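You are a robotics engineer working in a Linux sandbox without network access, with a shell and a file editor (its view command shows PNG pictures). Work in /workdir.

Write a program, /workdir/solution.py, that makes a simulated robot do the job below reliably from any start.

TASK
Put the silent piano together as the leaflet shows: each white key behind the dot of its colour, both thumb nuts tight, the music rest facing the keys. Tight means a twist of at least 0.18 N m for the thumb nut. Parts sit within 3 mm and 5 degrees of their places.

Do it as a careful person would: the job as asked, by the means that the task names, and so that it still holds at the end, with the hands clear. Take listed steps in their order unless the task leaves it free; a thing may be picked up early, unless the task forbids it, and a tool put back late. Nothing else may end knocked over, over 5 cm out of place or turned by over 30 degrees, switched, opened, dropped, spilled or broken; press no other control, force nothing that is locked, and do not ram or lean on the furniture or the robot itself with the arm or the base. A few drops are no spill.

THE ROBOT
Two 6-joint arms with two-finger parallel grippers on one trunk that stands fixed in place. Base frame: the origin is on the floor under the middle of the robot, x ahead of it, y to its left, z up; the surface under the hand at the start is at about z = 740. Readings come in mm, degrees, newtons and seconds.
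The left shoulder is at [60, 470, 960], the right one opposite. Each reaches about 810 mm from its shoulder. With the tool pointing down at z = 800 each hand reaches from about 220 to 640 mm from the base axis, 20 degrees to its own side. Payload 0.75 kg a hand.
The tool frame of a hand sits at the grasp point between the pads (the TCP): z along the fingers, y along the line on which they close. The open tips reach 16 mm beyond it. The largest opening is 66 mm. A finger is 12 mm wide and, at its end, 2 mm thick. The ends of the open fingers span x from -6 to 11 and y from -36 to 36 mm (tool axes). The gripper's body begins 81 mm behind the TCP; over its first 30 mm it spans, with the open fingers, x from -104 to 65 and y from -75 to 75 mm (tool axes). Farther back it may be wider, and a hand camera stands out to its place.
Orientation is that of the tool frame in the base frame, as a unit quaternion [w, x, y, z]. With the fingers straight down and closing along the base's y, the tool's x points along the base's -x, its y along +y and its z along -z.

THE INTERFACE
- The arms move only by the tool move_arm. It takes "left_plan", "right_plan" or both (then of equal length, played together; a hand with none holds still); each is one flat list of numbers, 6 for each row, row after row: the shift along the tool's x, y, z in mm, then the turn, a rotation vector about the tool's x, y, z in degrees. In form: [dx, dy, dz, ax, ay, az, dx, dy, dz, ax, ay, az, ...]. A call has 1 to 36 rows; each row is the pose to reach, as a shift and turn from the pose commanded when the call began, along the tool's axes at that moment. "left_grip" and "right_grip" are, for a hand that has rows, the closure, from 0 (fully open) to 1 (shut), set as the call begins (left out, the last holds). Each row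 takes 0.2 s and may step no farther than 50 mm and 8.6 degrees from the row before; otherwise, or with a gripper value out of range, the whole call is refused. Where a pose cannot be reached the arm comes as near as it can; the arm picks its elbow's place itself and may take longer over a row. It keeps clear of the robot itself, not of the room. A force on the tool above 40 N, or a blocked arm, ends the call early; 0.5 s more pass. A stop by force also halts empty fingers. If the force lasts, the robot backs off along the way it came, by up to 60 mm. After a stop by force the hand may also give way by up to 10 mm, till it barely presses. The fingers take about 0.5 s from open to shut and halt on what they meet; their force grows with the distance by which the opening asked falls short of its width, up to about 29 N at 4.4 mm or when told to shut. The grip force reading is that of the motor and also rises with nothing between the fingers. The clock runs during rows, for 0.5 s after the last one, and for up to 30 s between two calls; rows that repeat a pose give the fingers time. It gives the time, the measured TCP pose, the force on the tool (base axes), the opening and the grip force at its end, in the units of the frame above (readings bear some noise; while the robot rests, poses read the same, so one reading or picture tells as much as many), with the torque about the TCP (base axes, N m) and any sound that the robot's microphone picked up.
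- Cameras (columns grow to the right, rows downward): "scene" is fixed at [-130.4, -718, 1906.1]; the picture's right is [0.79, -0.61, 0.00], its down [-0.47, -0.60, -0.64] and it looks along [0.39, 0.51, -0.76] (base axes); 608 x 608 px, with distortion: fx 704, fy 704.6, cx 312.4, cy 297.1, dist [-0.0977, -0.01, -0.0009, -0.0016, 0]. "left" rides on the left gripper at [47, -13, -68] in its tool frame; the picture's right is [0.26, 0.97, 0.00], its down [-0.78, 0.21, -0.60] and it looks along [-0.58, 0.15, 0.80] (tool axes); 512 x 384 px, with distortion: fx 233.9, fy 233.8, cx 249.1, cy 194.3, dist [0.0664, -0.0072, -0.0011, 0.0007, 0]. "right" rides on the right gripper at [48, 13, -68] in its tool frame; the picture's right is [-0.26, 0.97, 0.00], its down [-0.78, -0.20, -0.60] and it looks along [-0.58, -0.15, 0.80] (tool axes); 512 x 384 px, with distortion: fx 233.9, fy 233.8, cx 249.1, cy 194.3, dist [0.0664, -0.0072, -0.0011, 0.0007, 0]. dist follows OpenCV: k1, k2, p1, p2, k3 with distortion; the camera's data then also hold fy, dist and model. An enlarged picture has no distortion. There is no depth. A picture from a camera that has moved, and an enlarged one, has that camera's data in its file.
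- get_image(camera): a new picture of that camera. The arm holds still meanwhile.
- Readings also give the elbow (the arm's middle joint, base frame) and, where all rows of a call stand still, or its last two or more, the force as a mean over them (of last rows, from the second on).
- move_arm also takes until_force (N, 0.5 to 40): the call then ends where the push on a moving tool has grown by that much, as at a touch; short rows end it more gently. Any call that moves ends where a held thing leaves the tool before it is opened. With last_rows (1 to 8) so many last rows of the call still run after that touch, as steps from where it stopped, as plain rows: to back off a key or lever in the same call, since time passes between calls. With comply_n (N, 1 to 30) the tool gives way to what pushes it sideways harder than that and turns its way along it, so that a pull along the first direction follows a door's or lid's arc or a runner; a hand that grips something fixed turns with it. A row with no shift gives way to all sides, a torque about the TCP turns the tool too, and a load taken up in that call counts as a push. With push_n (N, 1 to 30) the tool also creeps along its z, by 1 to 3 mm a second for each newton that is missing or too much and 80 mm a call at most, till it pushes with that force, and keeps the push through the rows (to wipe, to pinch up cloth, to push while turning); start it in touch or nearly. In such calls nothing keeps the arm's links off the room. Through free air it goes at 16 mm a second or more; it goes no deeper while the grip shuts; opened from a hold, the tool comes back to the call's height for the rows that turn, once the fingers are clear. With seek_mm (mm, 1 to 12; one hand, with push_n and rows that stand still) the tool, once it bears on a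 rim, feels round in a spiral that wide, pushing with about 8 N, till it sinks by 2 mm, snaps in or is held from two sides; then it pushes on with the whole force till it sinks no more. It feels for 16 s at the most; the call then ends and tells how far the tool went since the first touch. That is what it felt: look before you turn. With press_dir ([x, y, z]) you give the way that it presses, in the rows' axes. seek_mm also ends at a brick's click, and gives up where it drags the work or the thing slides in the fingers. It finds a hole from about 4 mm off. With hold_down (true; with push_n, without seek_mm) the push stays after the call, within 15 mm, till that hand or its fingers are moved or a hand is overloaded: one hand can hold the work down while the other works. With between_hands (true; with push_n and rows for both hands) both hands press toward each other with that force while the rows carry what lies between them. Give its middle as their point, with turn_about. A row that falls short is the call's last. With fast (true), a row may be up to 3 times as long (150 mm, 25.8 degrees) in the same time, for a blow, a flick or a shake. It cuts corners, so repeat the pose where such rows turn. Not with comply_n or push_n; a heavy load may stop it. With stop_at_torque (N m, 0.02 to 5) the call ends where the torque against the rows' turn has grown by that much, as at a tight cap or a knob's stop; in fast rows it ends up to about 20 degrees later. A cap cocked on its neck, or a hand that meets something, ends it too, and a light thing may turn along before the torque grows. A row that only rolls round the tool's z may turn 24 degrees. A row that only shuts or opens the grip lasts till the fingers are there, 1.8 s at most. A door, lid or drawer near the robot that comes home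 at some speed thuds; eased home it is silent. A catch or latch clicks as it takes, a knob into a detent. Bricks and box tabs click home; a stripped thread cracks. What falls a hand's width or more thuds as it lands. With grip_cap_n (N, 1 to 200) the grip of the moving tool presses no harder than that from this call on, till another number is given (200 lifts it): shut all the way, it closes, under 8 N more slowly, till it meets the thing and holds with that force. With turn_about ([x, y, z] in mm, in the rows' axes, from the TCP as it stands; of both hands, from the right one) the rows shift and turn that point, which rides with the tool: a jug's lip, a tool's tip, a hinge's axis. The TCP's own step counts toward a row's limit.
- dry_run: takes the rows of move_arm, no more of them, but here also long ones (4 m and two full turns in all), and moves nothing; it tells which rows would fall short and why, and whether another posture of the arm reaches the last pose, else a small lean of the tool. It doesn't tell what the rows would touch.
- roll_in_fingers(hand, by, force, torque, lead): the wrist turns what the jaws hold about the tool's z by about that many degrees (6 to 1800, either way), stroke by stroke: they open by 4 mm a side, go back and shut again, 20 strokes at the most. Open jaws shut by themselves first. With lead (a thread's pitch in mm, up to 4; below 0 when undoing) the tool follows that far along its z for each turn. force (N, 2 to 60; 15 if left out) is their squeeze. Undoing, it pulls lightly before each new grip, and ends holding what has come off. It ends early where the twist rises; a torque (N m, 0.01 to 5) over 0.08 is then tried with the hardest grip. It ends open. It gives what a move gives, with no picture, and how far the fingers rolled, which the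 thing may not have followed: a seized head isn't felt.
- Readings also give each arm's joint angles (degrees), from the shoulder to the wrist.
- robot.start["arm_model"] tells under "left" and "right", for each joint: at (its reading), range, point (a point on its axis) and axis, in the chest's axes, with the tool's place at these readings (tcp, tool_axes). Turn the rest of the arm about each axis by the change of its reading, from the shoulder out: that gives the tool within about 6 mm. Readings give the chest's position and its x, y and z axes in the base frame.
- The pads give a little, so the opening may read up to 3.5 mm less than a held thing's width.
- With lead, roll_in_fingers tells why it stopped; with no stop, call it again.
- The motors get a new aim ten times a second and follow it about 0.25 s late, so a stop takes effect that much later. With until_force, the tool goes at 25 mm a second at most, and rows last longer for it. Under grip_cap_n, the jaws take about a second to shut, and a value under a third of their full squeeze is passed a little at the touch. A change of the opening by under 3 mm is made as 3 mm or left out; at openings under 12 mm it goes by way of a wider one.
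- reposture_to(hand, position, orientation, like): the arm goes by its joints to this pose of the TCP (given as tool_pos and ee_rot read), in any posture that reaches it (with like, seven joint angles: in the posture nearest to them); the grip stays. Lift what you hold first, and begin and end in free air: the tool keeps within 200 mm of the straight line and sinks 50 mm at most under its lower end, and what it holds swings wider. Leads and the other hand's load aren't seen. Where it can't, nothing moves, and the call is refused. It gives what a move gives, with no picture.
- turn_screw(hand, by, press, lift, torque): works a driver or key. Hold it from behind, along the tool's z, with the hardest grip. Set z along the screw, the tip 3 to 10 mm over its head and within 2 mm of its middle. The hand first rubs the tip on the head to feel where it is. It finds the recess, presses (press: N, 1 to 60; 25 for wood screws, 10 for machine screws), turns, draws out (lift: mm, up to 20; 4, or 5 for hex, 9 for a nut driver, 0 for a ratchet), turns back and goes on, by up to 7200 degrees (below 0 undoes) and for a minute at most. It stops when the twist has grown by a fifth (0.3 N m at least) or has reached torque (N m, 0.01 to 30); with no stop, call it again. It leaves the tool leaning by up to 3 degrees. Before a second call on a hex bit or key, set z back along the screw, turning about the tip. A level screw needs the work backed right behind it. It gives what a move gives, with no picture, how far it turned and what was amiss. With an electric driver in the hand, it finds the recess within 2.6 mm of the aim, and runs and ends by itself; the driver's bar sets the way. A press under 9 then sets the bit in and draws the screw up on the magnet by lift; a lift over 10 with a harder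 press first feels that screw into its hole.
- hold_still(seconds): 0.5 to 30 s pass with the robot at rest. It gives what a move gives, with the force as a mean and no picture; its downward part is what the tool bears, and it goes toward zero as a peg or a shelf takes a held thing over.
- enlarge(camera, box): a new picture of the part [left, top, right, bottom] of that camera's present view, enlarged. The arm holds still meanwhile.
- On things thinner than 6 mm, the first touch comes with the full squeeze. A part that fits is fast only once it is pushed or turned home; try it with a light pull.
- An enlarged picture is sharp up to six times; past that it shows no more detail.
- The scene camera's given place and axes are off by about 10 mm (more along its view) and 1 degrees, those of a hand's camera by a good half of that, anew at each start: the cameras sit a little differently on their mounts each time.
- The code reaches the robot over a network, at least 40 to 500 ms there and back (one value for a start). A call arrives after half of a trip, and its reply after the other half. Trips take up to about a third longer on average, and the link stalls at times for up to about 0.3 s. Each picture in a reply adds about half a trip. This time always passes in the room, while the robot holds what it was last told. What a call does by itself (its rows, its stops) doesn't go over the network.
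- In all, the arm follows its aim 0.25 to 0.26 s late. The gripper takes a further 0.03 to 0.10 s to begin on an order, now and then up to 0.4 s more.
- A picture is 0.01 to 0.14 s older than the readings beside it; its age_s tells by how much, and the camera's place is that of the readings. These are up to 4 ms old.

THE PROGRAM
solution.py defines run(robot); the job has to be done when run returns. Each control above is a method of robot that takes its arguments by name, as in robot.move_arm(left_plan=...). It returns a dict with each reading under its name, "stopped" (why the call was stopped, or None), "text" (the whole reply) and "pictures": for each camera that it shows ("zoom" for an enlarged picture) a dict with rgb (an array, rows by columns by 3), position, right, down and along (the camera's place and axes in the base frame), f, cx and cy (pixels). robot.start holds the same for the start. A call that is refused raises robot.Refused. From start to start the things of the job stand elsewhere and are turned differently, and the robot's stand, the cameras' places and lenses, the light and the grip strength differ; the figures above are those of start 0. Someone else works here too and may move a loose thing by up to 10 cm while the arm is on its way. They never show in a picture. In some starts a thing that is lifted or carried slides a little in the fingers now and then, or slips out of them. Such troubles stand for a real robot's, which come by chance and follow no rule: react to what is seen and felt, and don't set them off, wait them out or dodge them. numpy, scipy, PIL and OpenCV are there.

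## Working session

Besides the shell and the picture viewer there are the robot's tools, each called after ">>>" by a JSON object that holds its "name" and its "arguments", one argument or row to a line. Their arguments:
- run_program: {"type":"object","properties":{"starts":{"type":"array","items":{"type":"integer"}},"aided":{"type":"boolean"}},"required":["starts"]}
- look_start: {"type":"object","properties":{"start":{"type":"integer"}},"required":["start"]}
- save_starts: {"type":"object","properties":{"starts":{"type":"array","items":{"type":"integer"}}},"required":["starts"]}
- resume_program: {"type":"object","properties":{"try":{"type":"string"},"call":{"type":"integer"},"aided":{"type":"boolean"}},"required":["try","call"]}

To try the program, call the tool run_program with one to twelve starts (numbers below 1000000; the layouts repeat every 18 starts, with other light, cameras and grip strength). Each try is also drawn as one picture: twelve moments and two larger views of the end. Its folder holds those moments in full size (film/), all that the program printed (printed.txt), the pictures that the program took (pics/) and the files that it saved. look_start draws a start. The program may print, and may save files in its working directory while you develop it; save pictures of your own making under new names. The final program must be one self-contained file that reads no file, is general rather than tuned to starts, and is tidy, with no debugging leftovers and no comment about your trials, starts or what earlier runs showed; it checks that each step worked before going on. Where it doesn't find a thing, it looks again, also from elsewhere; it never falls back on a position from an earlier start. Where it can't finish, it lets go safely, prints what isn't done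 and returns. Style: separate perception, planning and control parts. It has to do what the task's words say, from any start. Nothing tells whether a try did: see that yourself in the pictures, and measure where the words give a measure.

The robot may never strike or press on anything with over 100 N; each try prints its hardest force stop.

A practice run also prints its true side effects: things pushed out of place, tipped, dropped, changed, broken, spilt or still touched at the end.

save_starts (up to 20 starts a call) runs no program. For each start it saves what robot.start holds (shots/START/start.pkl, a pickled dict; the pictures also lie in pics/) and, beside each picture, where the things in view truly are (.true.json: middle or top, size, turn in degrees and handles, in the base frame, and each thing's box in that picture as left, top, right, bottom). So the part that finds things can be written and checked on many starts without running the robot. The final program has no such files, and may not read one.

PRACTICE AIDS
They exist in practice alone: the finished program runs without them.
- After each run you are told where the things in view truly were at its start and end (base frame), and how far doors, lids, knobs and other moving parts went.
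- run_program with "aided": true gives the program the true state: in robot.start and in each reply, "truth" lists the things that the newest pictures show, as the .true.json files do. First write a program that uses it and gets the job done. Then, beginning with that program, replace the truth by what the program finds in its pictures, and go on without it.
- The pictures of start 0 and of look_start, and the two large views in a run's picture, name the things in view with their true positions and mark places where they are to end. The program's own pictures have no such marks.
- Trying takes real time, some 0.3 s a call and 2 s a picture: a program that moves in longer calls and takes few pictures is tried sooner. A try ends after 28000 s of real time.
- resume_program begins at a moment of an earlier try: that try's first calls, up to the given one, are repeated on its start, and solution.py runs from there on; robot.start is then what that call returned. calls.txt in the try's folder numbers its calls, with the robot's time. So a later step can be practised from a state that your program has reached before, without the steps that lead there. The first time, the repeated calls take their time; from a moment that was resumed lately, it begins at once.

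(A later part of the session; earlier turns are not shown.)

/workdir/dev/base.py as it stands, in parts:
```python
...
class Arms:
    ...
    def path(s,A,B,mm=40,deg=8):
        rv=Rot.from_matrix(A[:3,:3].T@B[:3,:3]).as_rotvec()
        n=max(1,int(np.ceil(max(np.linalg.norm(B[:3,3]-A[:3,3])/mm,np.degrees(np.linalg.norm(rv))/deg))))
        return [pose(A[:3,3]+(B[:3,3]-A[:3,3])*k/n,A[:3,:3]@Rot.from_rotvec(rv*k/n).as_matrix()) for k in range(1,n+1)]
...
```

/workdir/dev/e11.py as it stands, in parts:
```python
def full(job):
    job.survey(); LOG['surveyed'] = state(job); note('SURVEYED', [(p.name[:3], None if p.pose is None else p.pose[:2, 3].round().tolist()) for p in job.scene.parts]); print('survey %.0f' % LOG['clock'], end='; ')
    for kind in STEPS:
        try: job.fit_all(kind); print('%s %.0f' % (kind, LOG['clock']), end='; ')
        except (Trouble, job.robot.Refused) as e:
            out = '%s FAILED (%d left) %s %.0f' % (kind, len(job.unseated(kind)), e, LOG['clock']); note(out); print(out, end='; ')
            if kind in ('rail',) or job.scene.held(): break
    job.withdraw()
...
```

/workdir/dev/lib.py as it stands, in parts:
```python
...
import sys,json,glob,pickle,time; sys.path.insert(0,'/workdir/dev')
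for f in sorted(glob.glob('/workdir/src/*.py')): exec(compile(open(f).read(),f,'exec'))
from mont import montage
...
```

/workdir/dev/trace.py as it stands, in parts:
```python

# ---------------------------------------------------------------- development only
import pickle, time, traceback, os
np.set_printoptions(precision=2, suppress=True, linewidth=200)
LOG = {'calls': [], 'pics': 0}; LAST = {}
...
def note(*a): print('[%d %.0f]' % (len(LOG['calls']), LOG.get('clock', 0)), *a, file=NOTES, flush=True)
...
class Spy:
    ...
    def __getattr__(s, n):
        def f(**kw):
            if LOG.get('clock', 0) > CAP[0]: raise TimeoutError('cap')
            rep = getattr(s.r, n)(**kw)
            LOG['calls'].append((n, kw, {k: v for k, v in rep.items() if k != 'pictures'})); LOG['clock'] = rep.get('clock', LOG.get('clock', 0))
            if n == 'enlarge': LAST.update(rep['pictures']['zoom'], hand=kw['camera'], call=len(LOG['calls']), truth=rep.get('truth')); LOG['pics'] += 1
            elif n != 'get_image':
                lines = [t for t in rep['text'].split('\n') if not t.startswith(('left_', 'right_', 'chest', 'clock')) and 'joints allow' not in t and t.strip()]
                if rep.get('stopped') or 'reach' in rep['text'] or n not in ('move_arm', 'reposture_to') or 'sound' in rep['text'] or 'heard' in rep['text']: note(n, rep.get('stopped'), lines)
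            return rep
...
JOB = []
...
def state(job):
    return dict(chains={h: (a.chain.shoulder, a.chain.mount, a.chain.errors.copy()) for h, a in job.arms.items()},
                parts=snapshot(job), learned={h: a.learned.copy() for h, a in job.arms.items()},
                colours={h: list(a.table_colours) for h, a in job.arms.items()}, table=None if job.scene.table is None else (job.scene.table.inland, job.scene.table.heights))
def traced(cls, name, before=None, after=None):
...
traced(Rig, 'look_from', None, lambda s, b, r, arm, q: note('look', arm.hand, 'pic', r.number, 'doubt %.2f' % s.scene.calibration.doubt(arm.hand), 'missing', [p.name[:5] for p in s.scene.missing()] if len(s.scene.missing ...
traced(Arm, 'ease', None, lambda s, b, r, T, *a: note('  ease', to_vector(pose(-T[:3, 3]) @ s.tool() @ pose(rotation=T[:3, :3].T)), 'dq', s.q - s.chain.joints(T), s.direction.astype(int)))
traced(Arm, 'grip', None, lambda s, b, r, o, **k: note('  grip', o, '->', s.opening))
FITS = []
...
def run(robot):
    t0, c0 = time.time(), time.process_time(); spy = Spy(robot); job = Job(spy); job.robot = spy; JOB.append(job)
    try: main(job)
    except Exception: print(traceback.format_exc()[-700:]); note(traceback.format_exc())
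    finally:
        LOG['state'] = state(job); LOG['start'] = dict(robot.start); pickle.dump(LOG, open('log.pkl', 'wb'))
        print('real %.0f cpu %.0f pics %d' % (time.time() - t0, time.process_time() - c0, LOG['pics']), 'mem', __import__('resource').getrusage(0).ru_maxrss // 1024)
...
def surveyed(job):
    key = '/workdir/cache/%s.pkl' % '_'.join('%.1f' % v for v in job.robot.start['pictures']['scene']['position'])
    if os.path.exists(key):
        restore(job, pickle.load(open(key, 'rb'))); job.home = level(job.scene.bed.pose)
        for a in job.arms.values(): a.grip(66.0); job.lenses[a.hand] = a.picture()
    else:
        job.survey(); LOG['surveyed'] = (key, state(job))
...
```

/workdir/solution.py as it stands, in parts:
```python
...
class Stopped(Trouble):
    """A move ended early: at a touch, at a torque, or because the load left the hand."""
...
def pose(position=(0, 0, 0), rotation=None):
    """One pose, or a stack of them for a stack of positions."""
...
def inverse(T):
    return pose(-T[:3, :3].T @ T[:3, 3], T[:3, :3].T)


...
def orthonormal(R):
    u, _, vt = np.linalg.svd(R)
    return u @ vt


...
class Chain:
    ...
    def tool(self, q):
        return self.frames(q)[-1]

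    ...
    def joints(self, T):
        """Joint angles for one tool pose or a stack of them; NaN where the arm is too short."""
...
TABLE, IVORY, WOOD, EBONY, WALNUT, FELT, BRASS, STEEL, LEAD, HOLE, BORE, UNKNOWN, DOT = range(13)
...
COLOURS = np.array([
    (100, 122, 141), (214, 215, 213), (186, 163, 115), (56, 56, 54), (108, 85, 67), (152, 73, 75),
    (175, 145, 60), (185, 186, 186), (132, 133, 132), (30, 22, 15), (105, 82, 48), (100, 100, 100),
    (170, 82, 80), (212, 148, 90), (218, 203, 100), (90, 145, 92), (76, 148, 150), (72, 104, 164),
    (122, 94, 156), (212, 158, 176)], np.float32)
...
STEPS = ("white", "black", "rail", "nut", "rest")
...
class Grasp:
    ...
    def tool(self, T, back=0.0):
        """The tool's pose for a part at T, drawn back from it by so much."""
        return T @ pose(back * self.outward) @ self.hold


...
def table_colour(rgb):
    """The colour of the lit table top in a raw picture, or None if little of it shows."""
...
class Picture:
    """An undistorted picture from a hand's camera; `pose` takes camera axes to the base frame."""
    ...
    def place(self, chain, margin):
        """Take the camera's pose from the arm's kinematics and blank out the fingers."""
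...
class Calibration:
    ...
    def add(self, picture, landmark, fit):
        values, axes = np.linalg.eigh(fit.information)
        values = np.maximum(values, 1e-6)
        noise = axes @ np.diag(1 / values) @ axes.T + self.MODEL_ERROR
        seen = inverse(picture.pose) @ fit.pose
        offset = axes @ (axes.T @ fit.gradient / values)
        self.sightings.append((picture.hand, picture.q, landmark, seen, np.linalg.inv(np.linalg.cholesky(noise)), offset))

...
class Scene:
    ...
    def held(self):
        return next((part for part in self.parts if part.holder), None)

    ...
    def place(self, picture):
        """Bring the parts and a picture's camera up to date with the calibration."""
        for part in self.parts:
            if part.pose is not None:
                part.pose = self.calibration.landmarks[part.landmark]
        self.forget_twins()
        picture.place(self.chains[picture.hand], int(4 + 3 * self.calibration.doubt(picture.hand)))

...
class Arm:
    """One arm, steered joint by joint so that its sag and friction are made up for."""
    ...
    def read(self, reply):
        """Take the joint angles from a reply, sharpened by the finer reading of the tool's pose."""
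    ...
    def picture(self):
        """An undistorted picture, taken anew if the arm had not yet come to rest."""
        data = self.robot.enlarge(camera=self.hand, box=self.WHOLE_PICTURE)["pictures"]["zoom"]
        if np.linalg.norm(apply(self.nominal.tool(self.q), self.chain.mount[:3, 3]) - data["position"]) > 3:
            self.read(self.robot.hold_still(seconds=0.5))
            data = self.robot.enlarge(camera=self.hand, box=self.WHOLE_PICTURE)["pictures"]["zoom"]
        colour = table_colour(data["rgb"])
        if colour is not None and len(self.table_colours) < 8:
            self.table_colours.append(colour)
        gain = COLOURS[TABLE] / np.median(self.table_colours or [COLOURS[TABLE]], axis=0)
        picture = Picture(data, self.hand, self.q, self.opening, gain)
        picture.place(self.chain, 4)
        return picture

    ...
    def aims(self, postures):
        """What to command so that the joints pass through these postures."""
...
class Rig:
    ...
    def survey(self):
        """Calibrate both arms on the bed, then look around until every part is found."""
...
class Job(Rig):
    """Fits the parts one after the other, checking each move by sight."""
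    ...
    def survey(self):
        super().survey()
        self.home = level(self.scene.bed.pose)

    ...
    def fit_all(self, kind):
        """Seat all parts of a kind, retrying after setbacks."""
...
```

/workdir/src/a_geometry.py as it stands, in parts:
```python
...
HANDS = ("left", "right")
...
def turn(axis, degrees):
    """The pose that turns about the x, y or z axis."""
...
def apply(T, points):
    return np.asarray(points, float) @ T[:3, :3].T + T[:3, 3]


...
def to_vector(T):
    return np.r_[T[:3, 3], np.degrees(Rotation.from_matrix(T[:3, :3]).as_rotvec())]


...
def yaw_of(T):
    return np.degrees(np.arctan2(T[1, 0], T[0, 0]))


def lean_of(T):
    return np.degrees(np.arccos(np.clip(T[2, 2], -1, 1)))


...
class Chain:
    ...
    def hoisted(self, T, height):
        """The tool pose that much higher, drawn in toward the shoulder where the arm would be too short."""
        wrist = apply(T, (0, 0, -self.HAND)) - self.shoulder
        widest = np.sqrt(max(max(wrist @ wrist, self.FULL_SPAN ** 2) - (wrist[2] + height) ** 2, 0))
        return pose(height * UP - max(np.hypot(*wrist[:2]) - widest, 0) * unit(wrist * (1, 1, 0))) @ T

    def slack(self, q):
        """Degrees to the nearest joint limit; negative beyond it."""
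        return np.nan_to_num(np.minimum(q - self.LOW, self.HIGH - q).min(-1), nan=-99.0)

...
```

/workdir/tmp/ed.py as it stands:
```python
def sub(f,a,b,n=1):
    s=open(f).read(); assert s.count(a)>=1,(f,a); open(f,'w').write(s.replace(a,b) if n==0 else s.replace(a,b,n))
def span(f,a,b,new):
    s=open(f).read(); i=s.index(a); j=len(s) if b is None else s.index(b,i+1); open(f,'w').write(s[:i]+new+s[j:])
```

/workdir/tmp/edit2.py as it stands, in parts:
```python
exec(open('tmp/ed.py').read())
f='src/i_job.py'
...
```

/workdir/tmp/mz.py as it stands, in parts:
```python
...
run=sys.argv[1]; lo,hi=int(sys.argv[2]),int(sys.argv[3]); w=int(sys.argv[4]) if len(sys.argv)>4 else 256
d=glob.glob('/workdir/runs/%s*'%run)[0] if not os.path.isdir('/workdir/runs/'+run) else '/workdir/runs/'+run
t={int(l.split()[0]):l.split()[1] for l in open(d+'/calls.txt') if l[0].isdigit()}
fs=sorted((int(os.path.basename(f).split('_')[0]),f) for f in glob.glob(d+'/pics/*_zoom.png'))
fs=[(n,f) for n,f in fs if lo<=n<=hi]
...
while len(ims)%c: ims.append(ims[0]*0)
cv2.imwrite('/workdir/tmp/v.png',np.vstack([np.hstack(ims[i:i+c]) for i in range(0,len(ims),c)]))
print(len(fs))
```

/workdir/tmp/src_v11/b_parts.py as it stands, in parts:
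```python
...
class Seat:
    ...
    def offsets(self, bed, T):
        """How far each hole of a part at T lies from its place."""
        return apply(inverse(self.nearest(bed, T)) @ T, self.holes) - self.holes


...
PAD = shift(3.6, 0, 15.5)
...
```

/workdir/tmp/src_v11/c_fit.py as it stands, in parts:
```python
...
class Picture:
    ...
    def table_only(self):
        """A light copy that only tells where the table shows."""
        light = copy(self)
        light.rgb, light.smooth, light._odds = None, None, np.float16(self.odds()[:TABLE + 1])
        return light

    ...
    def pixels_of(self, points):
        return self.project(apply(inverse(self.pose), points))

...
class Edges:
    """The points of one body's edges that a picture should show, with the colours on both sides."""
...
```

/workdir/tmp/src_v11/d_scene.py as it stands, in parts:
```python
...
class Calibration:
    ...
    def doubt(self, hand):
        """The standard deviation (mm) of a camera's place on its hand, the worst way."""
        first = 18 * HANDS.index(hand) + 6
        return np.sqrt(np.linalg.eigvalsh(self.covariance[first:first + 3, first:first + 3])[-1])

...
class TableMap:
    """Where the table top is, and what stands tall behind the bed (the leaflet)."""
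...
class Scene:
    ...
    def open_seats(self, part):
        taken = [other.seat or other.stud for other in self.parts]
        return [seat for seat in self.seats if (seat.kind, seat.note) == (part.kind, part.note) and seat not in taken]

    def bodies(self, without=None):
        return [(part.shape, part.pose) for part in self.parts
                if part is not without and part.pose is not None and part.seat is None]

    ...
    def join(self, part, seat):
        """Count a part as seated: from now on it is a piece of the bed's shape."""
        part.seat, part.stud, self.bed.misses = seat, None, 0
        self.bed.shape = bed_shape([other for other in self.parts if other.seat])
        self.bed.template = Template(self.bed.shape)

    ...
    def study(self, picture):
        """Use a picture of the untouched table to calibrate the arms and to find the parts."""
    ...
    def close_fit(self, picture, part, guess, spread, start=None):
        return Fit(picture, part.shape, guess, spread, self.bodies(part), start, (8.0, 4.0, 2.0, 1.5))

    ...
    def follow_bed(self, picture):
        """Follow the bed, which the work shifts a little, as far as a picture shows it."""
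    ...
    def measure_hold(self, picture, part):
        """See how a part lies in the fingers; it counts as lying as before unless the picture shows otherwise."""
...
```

```bash
cd /workdir; cat > dev/replay.py <<'EOF'
"""Guided offline replay of an untraced run: python3 dev/replay.py RUN [solution file]; pickles the job before every picture."""
import sys, os, glob, json, pickle, copy as _copy
run_dir = '/workdir/runs/' + sys.argv[1]; start_no = sys.argv[1].split('start')[1]
out = '/workdir/tmp/rp/' + sys.argv[1]; os.makedirs(out, exist_ok=True)
exec(open(run_dir + '/solution.py').read().split('\n\n# ---------------------------------------------------------------- development only')[0])
os.chdir(out)
FILES = sorted((int(os.path.basename(f).split('_')[0]), f) for f in glob.glob(run_dir + '/pics/*_zoom.png'))
CALLS = [l.split() for l in open(run_dir + '/calls.txt') if l[0].isdigit()]
BETWEEN, cur = [], []
for c in CALLS:
    if c[3] == 'enlarge': BETWEEN.append((cur, float(c[1]))); cur = []
    else: cur.append(c[3])
BETWEEN.append((cur, 0))
K = [0]; STOPPED = set()
class Fake:
    class Refused(Exception): pass
    start = pickle.load(open('/workdir/shots/%s/start.pkl' % start_no, 'rb'))
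def load(k):
    n, f = FILES[k]; d = json.load(open(f[:-4] + '.json')); d['rgb'] = cv2.imread(f)[..., ::-1].copy(); return n, d
def q_of(arm, d):
    C = pose(d['position'], orthonormal(np.array([d['right'], d['down'], d['along']]).T))
    return arm.nominal.joints(C @ inverse(arm.chain.mount))
def picture(self):
    if K[0] >= len(FILES): raise SystemExit('out of pictures')
    if 'hold_still' in BETWEEN[K[0] + 1][0]: K[0] += 1
    n, data = load(K[0]); q = q_of(self, data); off = np.abs(q - self.q).max()
    LOG['clock'] = BETWEEN[K[0]][1]; K[0] += 1; LOG['pics'] = n + 1
    if not off < 3: note('  !! posture differs by', np.round(q - self.q))
    self.q = q; LAST.update(data, hand=self.hand)
    colour = table_colour(data["rgb"])
    if colour is not None and len(self.table_colours) < 8: self.table_colours.append(colour)
    gain = COLOURS[TABLE] / np.median(self.table_colours or [COLOURS[TABLE]], axis=0)
    p = Picture(data, self.hand, self.q, self.opening, gain); p.place(self.chain, 4); return p
def play(self, aims, **o):
    job = JOB[0]; held = job.scene.held(); g = o.get(self.hand + '_grip')
    if g is not None:
        mine = held and held.holder == self.hand
        self.opening = 66 * (1 - g) if g < 1 else (0.0 if getattr(self, 'dropped', 0) else held.grasp.width - 1 if mine else getattr(self, 'expect', 0.0))
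        self.dropped = 0
    self.q = self.wanted; self.aim = aims[-1]
    if held and held.holder == self.hand and g is None and 'reposture_to' in BETWEEN[K[0]][0] and K[0] not in STOPPED and len(aims) > 1 and held.kind != 'nut':
        STOPPED.add(K[0]); self.dropped = 1; self.aim = None; raise Stopped('held thing left (replayed)')
def anchor(self): self.aim, self.wanted, self.since, self.direction = self.nominal.tool(self.q), self.q, self.q, np.zeros(6)
Arm.picture, Arm.play, Arm.anchor = picture, play, anchor
_close = Job.close_on
def close_on(self, arm, part, grasp):
    arm.expect = grasp.width - 1
    try: return _close(self, arm, part, grasp)
    finally: arm.expect = 0.0
Job.close_on = close_on
_run = run
exec(open('/workdir/dev/trace.py').read().replace("traced(Arm, 'ease'", "0 and traced(Arm, 'ease'").replace("traced(Arm, 'grip'", "0 and traced(Arm, 'grip'"))
_route = route
def route(chain, relief, start, goal, opening, load=None):
    r = _route(chain, relief, start, goal, opening, load)
    if r is None: pickle.dump((state(JOB[0]), start, goal, opening, load and JOB[0].scene.parts.index(load)), open('noroute.pkl', 'wb'))
    return r
def main(job):
    job.survey(); pickle.dump(state(job), open('surveyed.pkl', 'wb')); note('SURVEYED', {h: a.chain.errors for h, a in job.arms.items()})
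    for kind in STEPS[:int(os.environ.get('KINDS', 2))]: job.fit_all(kind)
run(Fake)
EOF
(timeout 560 python3 dev/replay.py 019_start62 > tmp/o62.txt 2>&1 &  timeout 560 python3 dev/replay.py 019_start61 > tmp/o61.txt 2>&1; wait); tail -n 5 tmp/o62.txt tmp/o61.txt; grep -c . tmp/rp/*/notes.txt; grep -n "differs" tmp/rp/*/notes.txt | head -20
```

```text
==> tmp/o62.txt <==
  File "<string>", line 782, in support
  File "<string>", line 687, in shows
IndexError: index -9223372036854775808 is out of bounds for axis 0 with size 384

real 68 cpu 71 pics 107 mem 194

==> tmp/o61.txt <==
  File "<string>", line 839, in __init__
  File "<string>", line 687, in shows
IndexError: index -9223372036854775808 is out of bounds for axis 0 with size 384

real 62 cpu 59 pics 164 mem 200
tmp/rp/019_start61/notes.txt:115
tmp/rp/019_start62/notes.txt:64
tmp/rp/019_start61/notes.txt:12:[0 141]   !! posture differs by [-59. -57.  73.  80. -67. 160.]
tmp/rp/019_start61/notes.txt:14:[0 152]   !! posture differs by [-49.  16. -36.  38.  25.  12.]
tmp/rp/019_start61/notes.txt:16:[0 159]   !! posture differs by [18.  4.  0. -9.  6. 11.]
tmp/rp/019_start61/notes.txt:20:[0 173]   !! posture differs by [ -1.  -2.   7.  16.  -9. -16.]
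tmp/rp/019_start61/notes.txt:22:[0 180]   !! posture differs by [ -2.  -1.   6.  17.  -8. -17.]
tmp/rp/019_start61/notes.txt:92:[0 353]   !! posture differs by [12. nan nan nan nan nan]
tmp/rp/019_start62/notes.txt:8:[0 98]   !! posture differs by [ 15.  38. -60.  -6.  46.  -3.]
tmp/rp/019_start62/notes.txt:16:[0 162]   !! posture differs by [  2.  -8.  14.   6. -18.  15.]
tmp/rp/019_start62/notes.txt:35:[0 229]   !! posture differs by [ 0. -3. -2.  0.  5. -1.]
tmp/rp/019_start62/notes.txt:38:[0 234]   !! posture differs by [-16. -22.  40.  -0. -23. -16.]
tmp/rp/019_start62/notes.txt:43:[0 245]   !! posture differs by [-16. -16.  42.  -4. -30. -11.]
tmp/rp/019_start62/notes.txt:47:[0 249]   !! posture differs by [ 2. nan nan nan nan nan]
```

```bash
cd /workdir; cat > dev/off.py <<'EOF'
"""exec this with RUN set: rebuilds the survey of an untraced run from its pictures."""
import sys, os, glob, json, pickle
exec(''.join(open(f).read() for f in sorted(glob.glob('/workdir/src/*.py'))))
np.set_printoptions(precision=2, suppress=True, linewidth=200)
run_dir = '/workdir/runs/' + RUN
FILES = dict(sorted((int(os.path.basename(f).split('_')[0]), f) for f in glob.glob(run_dir + '/pics/*_zoom.png')))
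class Fake:
    class Refused(Exception): pass
    start = pickle.load(open('/workdir/shots/%s/start.pkl' % RUN.split('start')[1], 'rb'))
job = Job(Fake); sc = job.scene
def load(n):
    d = json.load(open(FILES[n][:-4] + '.json')); d['rgb'] = cv2.imread(FILES[n])[..., ::-1].copy(); return d
CX = {h: (lambda d: (d['cx'], d['cy'], d['f']))(load(n)) for h, n in zip(HANDS, FILES)}
def pic(n, opening=66.0):
    d = load(n); arm = job.arms[min(HANDS, key=lambda h: np.abs(np.subtract(CX[h], (d['cx'], d['cy'], d['f']))).sum())]
    C = pose(d['position'], orthonormal(np.array([d['right'], d['down'], d['along']]).T))
    arm.q = arm.nominal.joints(C @ inverse(arm.chain.mount)); arm.opening = opening
    colour = table_colour(d["rgb"])
    if colour is not None and len(arm.table_colours) < 8: arm.table_colours.append(colour)
    p = Picture(d, arm.hand, arm.q, opening, COLOURS[TABLE] / np.median(arm.table_colours or [COLOURS[TABLE]], axis=0)); p.place(arm.chain, 4); return p
key = '/workdir/tmp/rp/%s.pkl' % RUN
if os.path.exists(key):
    S = pickle.load(open(key, 'rb'))
else:
    pics = []
    for k, n in enumerate(FILES):
        p = pic(n)
        if k < 2: continue
        if job.arms[p.hand].tool()[2, 3] < 860: break
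        sc.study(p); pics.append(p.table_only())
    t = TableMap(pics, sc)
    S = dict(errors={h: a.chain.errors for h, a in job.arms.items()}, colours={h: a.table_colours for h, a in job.arms.items()}, poses=[p.pose for p in sc.parts], table=(t.inland, t.heights), first=n, doubt=[sc.calibration.doubt(h) for h in HANDS])
    pickle.dump(S, open(key, 'wb'))
for h, a in job.arms.items(): a.chain.errors = S['errors'][h]; a.table_colours = S['colours'][h]
for p, T in zip(sc.parts, S['poses']): p.pose = T
sc.table = TableMap.__new__(TableMap); sc.table.inland, sc.table.heights = S['table']
def draw(p, items, scale=2):
    im = cv2.resize(np.clip(p.rgb * 1.3, 0, 255).astype(np.uint8)[..., ::-1], None, fx=scale, fy=scale, interpolation=cv2.INTER_CUBIC)
    for shape, T, colour, others in items:
        e = Edges(p, shape, T, others)
        for u, v in p.pixels_of(apply(T, e.points)): cv2.circle(im, (int((u + .5) * scale), int((v + .5) * scale)), 1, colour, -1)
    return im
def sheet(ims, c=3):
    while len(ims) % c: ims.append(ims[0] * 0)
    cv2.imwrite('/workdir/tmp/v.png', np.vstack([np.hstack(ims[i:i + c]) for i in range(0, len(ims), c)]))
EOF
cat > tmp/g1.py <<'EOF'
import sys; RUN=sys.argv[1]; exec(open('/workdir/dev/off.py').read())
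print(S['first'], S['doubt']); print(S['errors'])
for p in sc.parts: print(p.name, None if p.pose is None else (apply(p.pose,p.shape.middle).round(), round(yaw_of(p.pose))))
cv2.imwrite('/workdir/tmp/h_%s.png'%RUN, cv2.resize(np.dstack([np.clip(sc.table.heights,0,255),(sc.table.heights>0)*120,(sc.table.inland>0)*120]).astype(np.uint8)[::-1,::-1],None,fx=3,fy=3,interpolation=0))
EOF
(python3 tmp/g1.py 019_start62 > tmp/o62.txt 2>&1 & python3 tmp/g1.py 019_start61 > tmp/o61.txt 2>&1; wait); cat tmp/o62.txt; head -4 tmp/o61.txt
```

```text
<string>:682: RuntimeWarning: invalid value encountered in cast
<string>:683: RuntimeWarning: invalid value encountered in cast
Traceback (most recent call last):
  File "/workdir/tmp/g1.py", line 1, in <module>
    import sys; RUN=sys.argv[1]; exec(open('/workdir/dev/off.py').read())
                                 ~~~~^^^^^^^^^^^^^^^^^^^^^^^^^^^^^^^^^^^^
  File "<string>", line 30, in <module>
  File "<string>", line 1263, in study
  File "<string>", line 1166, in track
  File "<string>", line 782, in support
  File "<string>", line 687, in shows
IndexError: index -9223372036854775808 is out of bounds for axis 0 with size 384
<string>:682: RuntimeWarning: invalid value encountered in cast
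<string>:683: RuntimeWarning: invalid value encountered in cast
Traceback (most recent call last):
  File "/workdir/tmp/g1.py", line 1, in <module>
```

View /workdir/tmp/h_019_start62.png

```text
The path /workdir/tmp/h_019_start62.png does not exist. Please provide a valid path.
```

```bash
cd /workdir; for f in $(ls runs/019_start62/pics/*zoom.json | head -14); do echo $(basename $f) $(python3 -c "
import json,sys; d=json.load(open('$f')); print(d['position'],d['f'],d['cx'],d['cy'])"); done; python3 - <<'EOF'
import pickle
s=pickle.load(open('/workdir/shots/62/start.pkl','rb'))
print(s['chest position'], s['left_tool_pos'], s['right_tool_pos'])
for h in ('left','right'): print({k:v for k,v in s['pictures'][h].items() if k!='rgb'})
EOF
cat runs/019_start62/pics/000_left.json runs/019_start62/pics/000_right.json
```

```text
003_zoom.json [296.4, 67.0, 1092.7] 242.9 253.5 193.6
007_zoom.json [320.1, -185.3, 1051.5] 242.9 253.5 193.6
012_zoom.json [372.0, 61.0, 1104.8] 242.9 253.5 193.6
016_zoom.json [397.6, 105.8, 1043.3] 242.9 253.5 193.6
019_zoom.json [442.7, 39.3, 1118.1] 242.9 253.5 193.6
024_zoom.json [321.0, -39.9, 1051.7] 242.9 253.5 193.6
028_zoom.json [409.7, -35.1, 1133.6] 242.9 253.5 193.6
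031_zoom.json [306.9, 11.1, 1049.7] 242.9 253.5 193.6
034_zoom.json [407.4, 57.1, 1008.6] 242.9 253.5 193.6
040_zoom.json [411.8, -24.5, 1101.6] 242.9 253.5 193.6
044_zoom.json [411.6, -264.2, 1099.1] 242.9 253.5 193.6
047_zoom.json [409.2, -305.4, 1086.0] 242.9 253.5 193.6
051_zoom.json [317.0, -260.2, 1058.2] 242.9 253.5 193.6
054_zoom.json [315.7, -172.3, 1067.2] 242.9 253.5 193.6
[-0.1, 0.1, 960.0] [343.5, 80.7, 1022.7] [366.6, -199.2, 982.6]
{'position': array([ 296.5,   66.9, 1091.2]), 'right': array([-0.2502,  0.9681,  0.0161]), 'down': array([0.7827, 0.1924, 0.592 ]), 'along': array([ 0.57  ,  0.1606, -0.8058]), 'f': 233.9, 'cx': 249.1, 'cy': 194.3, 'fy': 233.8, 'dist': array([ 0.0664, -0.0072, -0.0011,  0.0007,  0.    ]), 'model': 'radial', 'age_s': 0.04}
{'position': array([ 320. , -185.2, 1051.3]), 'right': array([ 0.2546,  0.9669, -0.0146]), 'down': array([ 0.7831, -0.1973,  0.5897]), 'along': array([ 0.5673, -0.1616, -0.8075]), 'f': 233.9, 'cx': 249.1, 'cy': 194.3, 'fy': 233.8, 'dist': array([ 0.0664, -0.0072, -0.0011,  0.0007,  0.    ]), 'model': 'radial', 'age_s': 0.041}
{"position": [296.5, 66.9, 1091.2], "right": [-0.2502, 0.9681, 0.0161], "down": [0.7827, 0.1924, 0.592], "along": [0.57, 0.1606, -0.8058], "f": 233.9, "cx": 249.1, "cy": 194.3, "fy": 233.8, "dist": [0.0664, -0.0072, -0.0011, 0.0007, 0], "model": "radial", "age_s": 0.04}{"position": [320.0, -185.2, 1051.3], "right": [0.2546, 0.9669, -0.0146], "down": [0.7831, -0.1973, 0.5897], "along": [0.5673, -0.1616, -0.8075], "f": 233.9, "cx": 249.1, "cy": 194.3, "fy": 233.8, "dist": [0.0664, -0.0072, -0.0011, 0.0007, 0], "model": "radial", "age_s": 0.041}
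```

```bash
cd /workdir; python3 - <<'EOF'
exec(open('tmp/ed.py').read())
span('dev/off.py','CX = {','    C = pose(d','''def which(d, opening):
    def dark(h):
        a = job.arms[h]; p = Picture(d, h, a.q, opening, 1.0); p.place(a.chain, 0); g = np.log(p.rgb.mean(2) + 10); return g[p.blind].mean() - g[~p.blind].mean()
    return min(HANDS, key=dark)
def pic(n, opening=66.0, hand=None):
    d = load(n); arm = job.arms[hand or which(d, opening)]
''')
sub('dev/off.py',"        p = pic(n)\n","        d = load(n)\n        if d['position'][2] < 915: break\n        p = pic(n)\n")
EOF
(python3 tmp/g1.py 019_start62 > tmp/o62.txt 2>&1 & python3 tmp/g1.py 019_start61 > tmp/o61.txt 2>&1; wait); cat tmp/o62.txt; head -4 tmp/o61.txt
```

```text
80 [np.float64(0.4349370191203509), np.float64(0.4471914105319089)]
{'left': array([ 0.14,  0.1 , -0.13, -0.81, -0.62,  1.29,  3.12, -0.94,  0.76, -0.02, -0.25, -0.16, -0.85,  2.73, -0.65, -0.21,  0.11,  0.01]), 'right': array([-1.02, -0.  ,  0.14,  3.36,  0.31,  1.02,  4.55, -3.33, -1.92, -0.39, -0.33, -0.24,  0.86, -2.73, -0.76,  0.39, -0.04, -0.04])}
key bed (array([461., -91., 772.]), -91)
red key (array([548., 293., 748.]), -87)
orange key (array([484.,  66., 748.]), -88)
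yellow key (array([460., 184., 748.]), -91)
green key (array([ 491., -324.,  748.]), -92)
teal key (array([454., 436., 748.]), 47)
blue key (array([ 474., -252.,  748.]), -86)
purple key (array([505., 237., 748.]), -89)
pink key (array([469., 125., 748.]), -86)
black key (array([ 494., -372.,  753.]), -96)
black key (array([ 502., -416.,  753.]), -92)
black key (array([ 520., -488.,  753.]), -88)
black key (array([ 562., -574.,  753.]), -97)
black key (array([ 506., -452.,  753.]), -92)
key rail (array([265., 236., 752.]), -90)
thumb nut (array([ 296., -357.,  747.]), -2)
thumb nut (array([ 286., -285.,  747.]), -2)
music rest (array([ 304., -513.,  783.]), -108)
69 [np.float64(0.46445091260195853), np.float64(0.5297161185979948)]
{'left': array([ 0.41, -0.55,  0.05, -0.86, -0.87, -2.2 , -0.41,  0.92, -2.7 , -0.2 ,  0.42,  0.2 ,  0.17,  0.56, -0.71, -0.03,  0.5 ,  0.02]), 'right': array([-0.24, -0.  , -0.06,  1.44, -1.9 , -0.8 ,  5.42, -2.68,  4.45, -0.1 , -0.02, -0.11, -0.17, -0.56, -0.81,  0.04, -0.06, -0.01])}
key bed (array([537.,  52., 772.]), -87)
red key (array([457., 429., 748.]), -92)
```

View /workdir/tmp/h_019_start62.png

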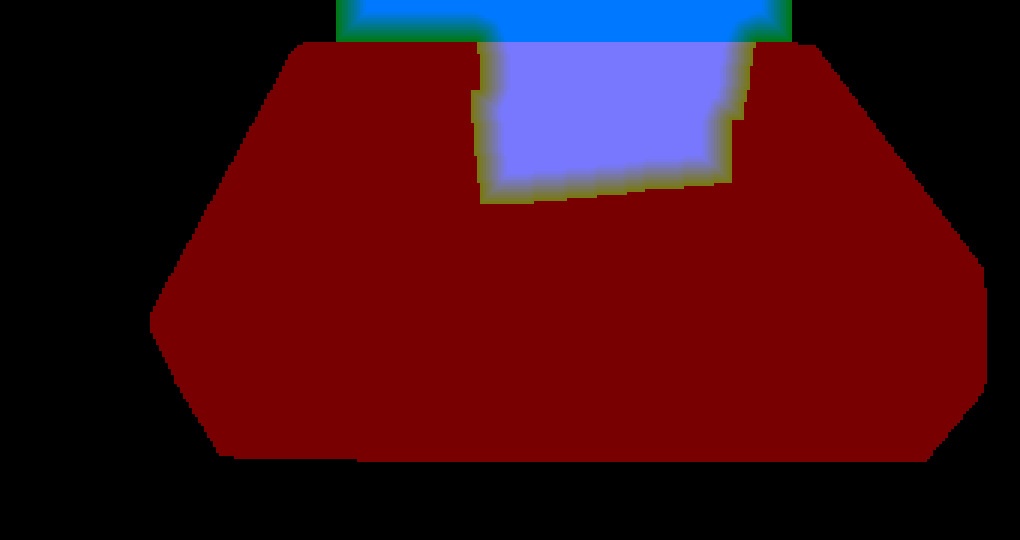

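```bash
cd /workdir; cat > tmp/g2.py <<'EOF'
RUN='019_start62'; exec(open('/workdir/dev/off.py').read())
arm=job.arms['right']
for n in (457,460,463,467,473,476,480,485):
    p=pic(n,24.0,'right'); T=arm.tool(); print(n, arm.q.round(1), apply(T@PAD,(0,0,0)).round(), 'z axis',T[:3,2], 'slack', arm.chain.slack(arm.q))
T=arm.tool()
for h in (0,20,40,60,90,130): print(h, arm.chain.joints(arm.chain.hoisted(T,h)).round(1))
EOF
python3 tmp/g2.py
```

```text
457 [  44.3   54.4   54.   -12.9   63.  -132.9] [519. -88. 783.] z axis [ 0.21 -0.   -0.98] slack 13.552262986254348
460 [  44.1   52.2   52.8  -12.5   67.2 -134.2] [518. -91. 811.] z axis [ 0.2  -0.01 -0.98] slack 15.84513375910921
463 [ 3.4 36.5 87.3 -3.9 55.8  4. ] [ 532. -453.  782.] z axis [-0. -0. -1.] slack 31.45811419550919
467 [ 3.3 38.9 87.8 -4.  53.1  4.4] [ 531. -455.  761.] z axis [-0. -0. -1.] slack 29.075465785958798
473 [ 22.8  12.6 107.8 -32.1  80.  -29.8] [ 393. -452.  910.] z axis [-0.1  -0.54 -0.83] slack 41.96861831661181
476 [ 5.3 34.4 92.  -6.9 70.1  8.2] [ 455. -454.  791.] z axis [-0.28 -0.07 -0.96] slack 33.626429084664636
480 [   5.4   28.4  103.   -11.7   36.5 -168. ] [ 528. -456.  787.] z axis [ 0.21 -0.07 -0.98] slack 3.9582562277181808
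485 [   3.4   30.9  104.2   -5.9   32.6 -173.5] [ 525. -458.  763.] z axis [ 0.21 -0.01 -0.98] slack -1.532515440661797
0 [   3.4   30.9  104.2   -5.9   32.6 -173.5]
20 [   3.4   28.3  103.9   -5.7   35.5 -173.7]
40 [   3.4   25.9  103.4   -5.6   38.5 -173.9]
60 [   3.4   23.6  102.6   -5.5   41.6 -174.1]
90 [   3.4   20.4  100.9   -5.3   46.4 -174.3]
130 [   3.5   16.9   97.8   -5.1   53.  -174.5]
```

```bash
cd /workdir; cat > tmp/g3.py <<'EOF'
RUN='019_start61'; exec(open('/workdir/dev/off.py').read())
print(Fake.start['arm_model']['right']['range'])
arm=job.arms['right']
print(sc.bed.pose[:3,3], yaw_of(sc.bed.pose))
for n in [n for n in FILES if 382<=n<=473 or n>=578]:
    p=pic(n,11.0,'right'); T=arm.tool(); print(n, arm.q.round(0), apply(inverse(sc.bed.pose)@T@PAD,(0,0,0)).round(1), 'tilt %.1f'%lean_of(T@turn('x',180)))
print([s.pose[:2,3] for s in sc.seats if s.kind=='black'])
EOF
python3 tmp/g3.py
```

```text
[[-175.0, 175.0], [-104.0, 70.0], [0.0, 0.0], [2.0, 178.0], [-175.0, 175.0], [-105.0, 126.0], [-175.0, 175.0]]
[537.3   51.83 740.  ] -87.02550266042293
382 [  27.   51.   62.  -24.   58. -112.] [326.6  68.9  44.2] tilt 22.3
384 [ 43.  42.  87. -51.  52. -74.] [266.4 -21.1  46.3] tilt 38.1
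389 [ 43.  45.  87. -53.  50. -72.] [267.2 -23.5  23.8] tilt 37.8
395 [ 49.   2. 116. -56.  60. -99.] [ 326.8 -124.9  230.7] tilt 46.6
397 [ 43.  42.  89. -52.  51. -73.] [266.  -27.   44.2] tilt 38.1
401 [ 43.  44.  88. -54.  50. -71.] [266.1 -27.   23.6] tilt 38.2
403 [  60.   58.   51.  -41.   57. -104.] [ 22.9 -54.2  65.8] tilt 38.2
408 [  59.   58.   52.  -37.   54. -106.] [ 22.2 -52.3  51. ] tilt 35.8
410 [  59.   59.   52.  -38.   53. -105.] [ 20.6 -52.4  41.9] tilt 36.1
414 [  58.   60.   50.  -32.   53. -110.] [ 15.6 -50.1  42.1] tilt 33.2
421 [ 41.  40.  90. -46.  45. -79.] [263.7 -24.9  35.4] tilt 32.6
423 [ 38.  11.  86. -13.  75. -37.] [ 274.8 -111.8  259.6] tilt 15.1
425 [  34.   41.   80.  -21.   54. -107.] [273.7 -16.1  51.3] tilt 18.0
428 [  35.   40.   81.  -21.   52. -106.] [265.2 -17.2  56.3] tilt 18.4
437 [ 49.   2. 117. -56.  60. -98.] [ 327.3 -126.7  230.6] tilt 46.5
439 [ 41.  42.  88. -53.  49. -77.] [271.4 -11.8  46.4] tilt 38.1
443 [ 41.  44.  88. -54.  47. -75.] [269.7 -12.7  23.6] tilt 37.9
445 [  59.   62.   43.  -38.   60. -110.] [ 18.7 -39.4  64.5] tilt 37.3
449 [  58.   62.   45.  -39.   57. -107.] [ 23.6 -36.7  54.3] tilt 37.6
455 [  57.   61.   44.  -35.   57. -110.] [ 22.  -35.   54.9] tilt 35.2
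458 [  56.   62.   44.  -30.   57. -114.] [ 20.2 -36.5  51. ] tilt 32.3
460 [  56.   63.   43.  -30.   56. -114.] [ 18.3 -36.4  42.6] tilt 32.4
464 [  56.   61.   43.  -29.   59. -116.] [ 22.2 -35.2  64.5] tilt 32.0
469 [  56.   62.   43.  -29.   57. -115.] [ 19.7 -34.7  52.8] tilt 32.0
471 [  56.   62.   43.  -29.   58. -115.] [ 20.9 -36.   51.2] tilt 31.8
473 [  56.   63.   43.  -30.   57. -114.] [ 19.8 -35.5  44.3] tilt 32.2
578 [  60.   58.   51.  -40.   57. -105.] [ 23.1 -52.2  69.1] tilt 38.2
581 [  60.   59.   51.  -41.   56. -103.] [ 22.7 -50.8  55.8] tilt 38.5
586 [  58.   59.   50.  -35.   55. -108.] [ 21.4 -51.2  52.6] tilt 34.7
588 [  58.   60.   50.  -36.   54. -107.] [ 19.6 -50.7  43.7] tilt 35.2
597 [-7. 43. 82. 26. 69. 69.] [488.6 -31.4  34.2] tilt 26.2
599 [ 27.  11. 101. -37.  84. -34.] [ 470.5 -129.   222.5] tilt 36.4
601 [-1. 32. 95. 18. 50. 73.] [472.5 -29.3  55.3] tilt 15.6
603 [  1.  32. 101.  28.  42.  65.] [445.1 -33.1  40. ] tilt 21.4
606 [-10.  43.  84.  39.  70.  57.] [473.8 -27.9  46.7] tilt 37.8
610 [-10.  46.  84.  39.  68.  56.] [473.  -28.1  23.8] tilt 38.1
613 [  58.   60.   45.  -38.   58. -109.] [ 21.4 -37.9  69.4] tilt 37.7
619 [  58.   62.   45.  -39.   58. -107.] [ 21.7 -37.4  56.1] tilt 38.0
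624 [  58.   62.   45.  -39.   58. -107.] [ 23.5 -38.1  55.4] tilt 37.5
626 [  58.   61.   46.  -39.   57. -107.] [ 23.  -36.3  57.1] tilt 38.2
630 [  57.   60.   45.  -35.   57. -111.] [ 20.4 -35.7  68.9] tilt 35.8
635 [  57.   61.   46.  -35.   56. -110.] [ 21.8 -37.3  53.2] tilt 35.3
638 [  56.   62.   43.  -28.   58. -115.] [ 19.5 -38.8  52.2] tilt 31.1
640 [  56.   62.   43.  -29.   57. -114.] [ 17.2 -38.5  45.9] tilt 31.6
644 [  56.   62.   43.  -29.   56. -115.] [ 17.2 -36.7  45.7] tilt 31.8
648 [  56.   62.   44.  -29.   56. -115.] [ 17.2 -38.   45.8] tilt 31.7
657 [ 59.  42.  86.  36.  35. 121.] [ -14.3 -241.5   35.2] tilt 31.0
660 [70. nan nan nan nan nan] [nan nan nan] tilt nan
662 [63. 50. 71. 40. 27. 94.] [-103.5 -231.1   51.9] tilt 42.0
667 [63. 53. 70. 44. 26. 90.] [-104.  -228.7   29.2] tilt 42.1
669 [53. nan nan nan nan nan] [nan nan nan] tilt nan
672 [54. nan nan nan nan nan] [nan nan nan] tilt nan
674 [54. nan nan nan nan nan] [nan nan nan] tilt nan
678 [54. nan nan nan nan nan] [nan nan nan] tilt nan
682 [54. nan nan nan nan nan] [nan nan nan] tilt nan
687 [54. nan nan nan nan nan] [nan nan nan] tilt nan
689 [54. nan nan nan nan nan] [nan nan nan] tilt nan
691 [54. nan nan nan nan nan] [nan nan nan] tilt nan
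695 [54. nan nan nan nan nan] [nan nan nan] tilt nan
699 [54. nan nan nan nan nan] [nan nan nan] tilt nan
707 [60. nan nan nan nan nan] [nan nan nan] tilt nan
709 [56. nan nan nan nan nan] [nan nan nan] tilt nan
[array([-72.77,  20.  ]), array([-44.79,  20.  ]), array([-3.36, 20.  ]), array([23.5, 20. ]), array([50.36, 20.  ])]
```

```bash
cd /workdir; cat > tmp/g4.py <<'EOF'
RUN='019_start61'; exec(open('/workdir/dev/off.py').read())
arm=job.arms['right']; blacks=[p for p in sc.parts if p.kind=='black']; bs=[s for s in sc.seats if s.kind=='black']
for p in sc.white_keys: sc.join(p, sc.open_seats(p)[0])
for p,s in zip(blacks,(bs[0],bs[1],bs[4])): sc.join(p,s)
key=blacks[3]; blacks[4].pose=None; seat=bs[3]
def G(y,tilt): return next(g for g in key.grasps if g.exact and g.tilt==tilt and abs(apply(g.hold@PAD,(0,0,0))[1]-y)<1 and g.hold[1,0]>0)
ims=[]
for y,ns in ((-72,(401,403,408,410,414)),(-56,(443,445,449,455,458,460))):
    g=G(y,38); key.holder,key.grasp,key.in_hand='right',g,inverse(g.hold)
    for k,n in enumerate(ns):
        p=pic(n,11.0,'right'); sc.measure_hold(p,key)
        f=sc.close_fit(p,key,key.pose,sc.AT_REST/100)
        if k: sc.follow_bed(p)
        print(n,to_vector(g.hold@key.in_hand),f.count,'%.2f'%f.share, seat.offsets(sc.bed.pose,key.pose).ravel() if k else '', sc.bed.pose[:3,3])
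        if n in (401,403,408,410,449,458): ims.append(draw(p,[(key.shape,key.pose,(0,0,255),sc.bodies(key)),(sc.bed.shape,sc.bed.pose,(0,255,0),sc.bodies(sc.bed))])[:560,250:762])
sheet(ims)
EOF
python3 tmp/g4.py
```

```text
401 [0. 0. 0. 0. 0. 0.] 32 0.42  [537.3   51.83 740.  ]
403 [0. 0. 0. 0. 0. 0.] 0 0.00 [-0.36 -2.09 29.69 -0.33 -2.09 29.84] [537.33  51.98 740.45]
408 [ 4.97  3.03 17.02  7.12 -3.07 -1.59] 67 0.97 [ 2.63  2.93 28.5   3.62  2.66 34.78] [537.28  51.71 740.47]
410 [ 6.49  2.46 28.39 13.57 -3.85 -2.34] 60 1.00 [ 2.63  2.8  31.36  4.37  1.24 46.35] [537.17  51.66 740.32]
414 [ 6.49  2.46 28.39 13.57 -3.85 -2.34] 0 0.00 [-3.07  5.45 26.9  -2.19  4.63 37.84] [537.55  51.82 740.61]
443 [ 0. -0.  0.  0. -0.  0.] 6 0.06  [537.55  51.82 740.61]
445 [ 0. -0.  0.  0. -0.  0.] 0 0.00 [-4.87 -3.39 27.17 -5.38 -3.4  26.14] [537.2   52.08 740.77]
449 [ 2.07  0.78  8.11  3.55 -1.71 -0.65] 51 0.75 [ 1.94  0.41 25.63  2.73  0.29 29.64] [537.    51.6  740.46]
455 [ 2.07  0.78  8.11  3.55 -1.71 -0.65] 32 0.41 [ 0.09  1.68 23.84  0.44  1.68 24.8 ] [537.17  51.79 740.46]
458 [ 2.07  0.78  8.11  3.55 -1.71 -0.65] 11 0.16 [-3.09 -0.37 16.82 -4.21 -0.44 13.83] [537.23  51.69 740.52]
460 [ 2.07  0.78  8.11  3.55 -1.71 -0.65] 0 0.00 [-5.31 -0.41  8.56 -6.55 -0.48  5.73] [537.44  51.59 740.47]
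```

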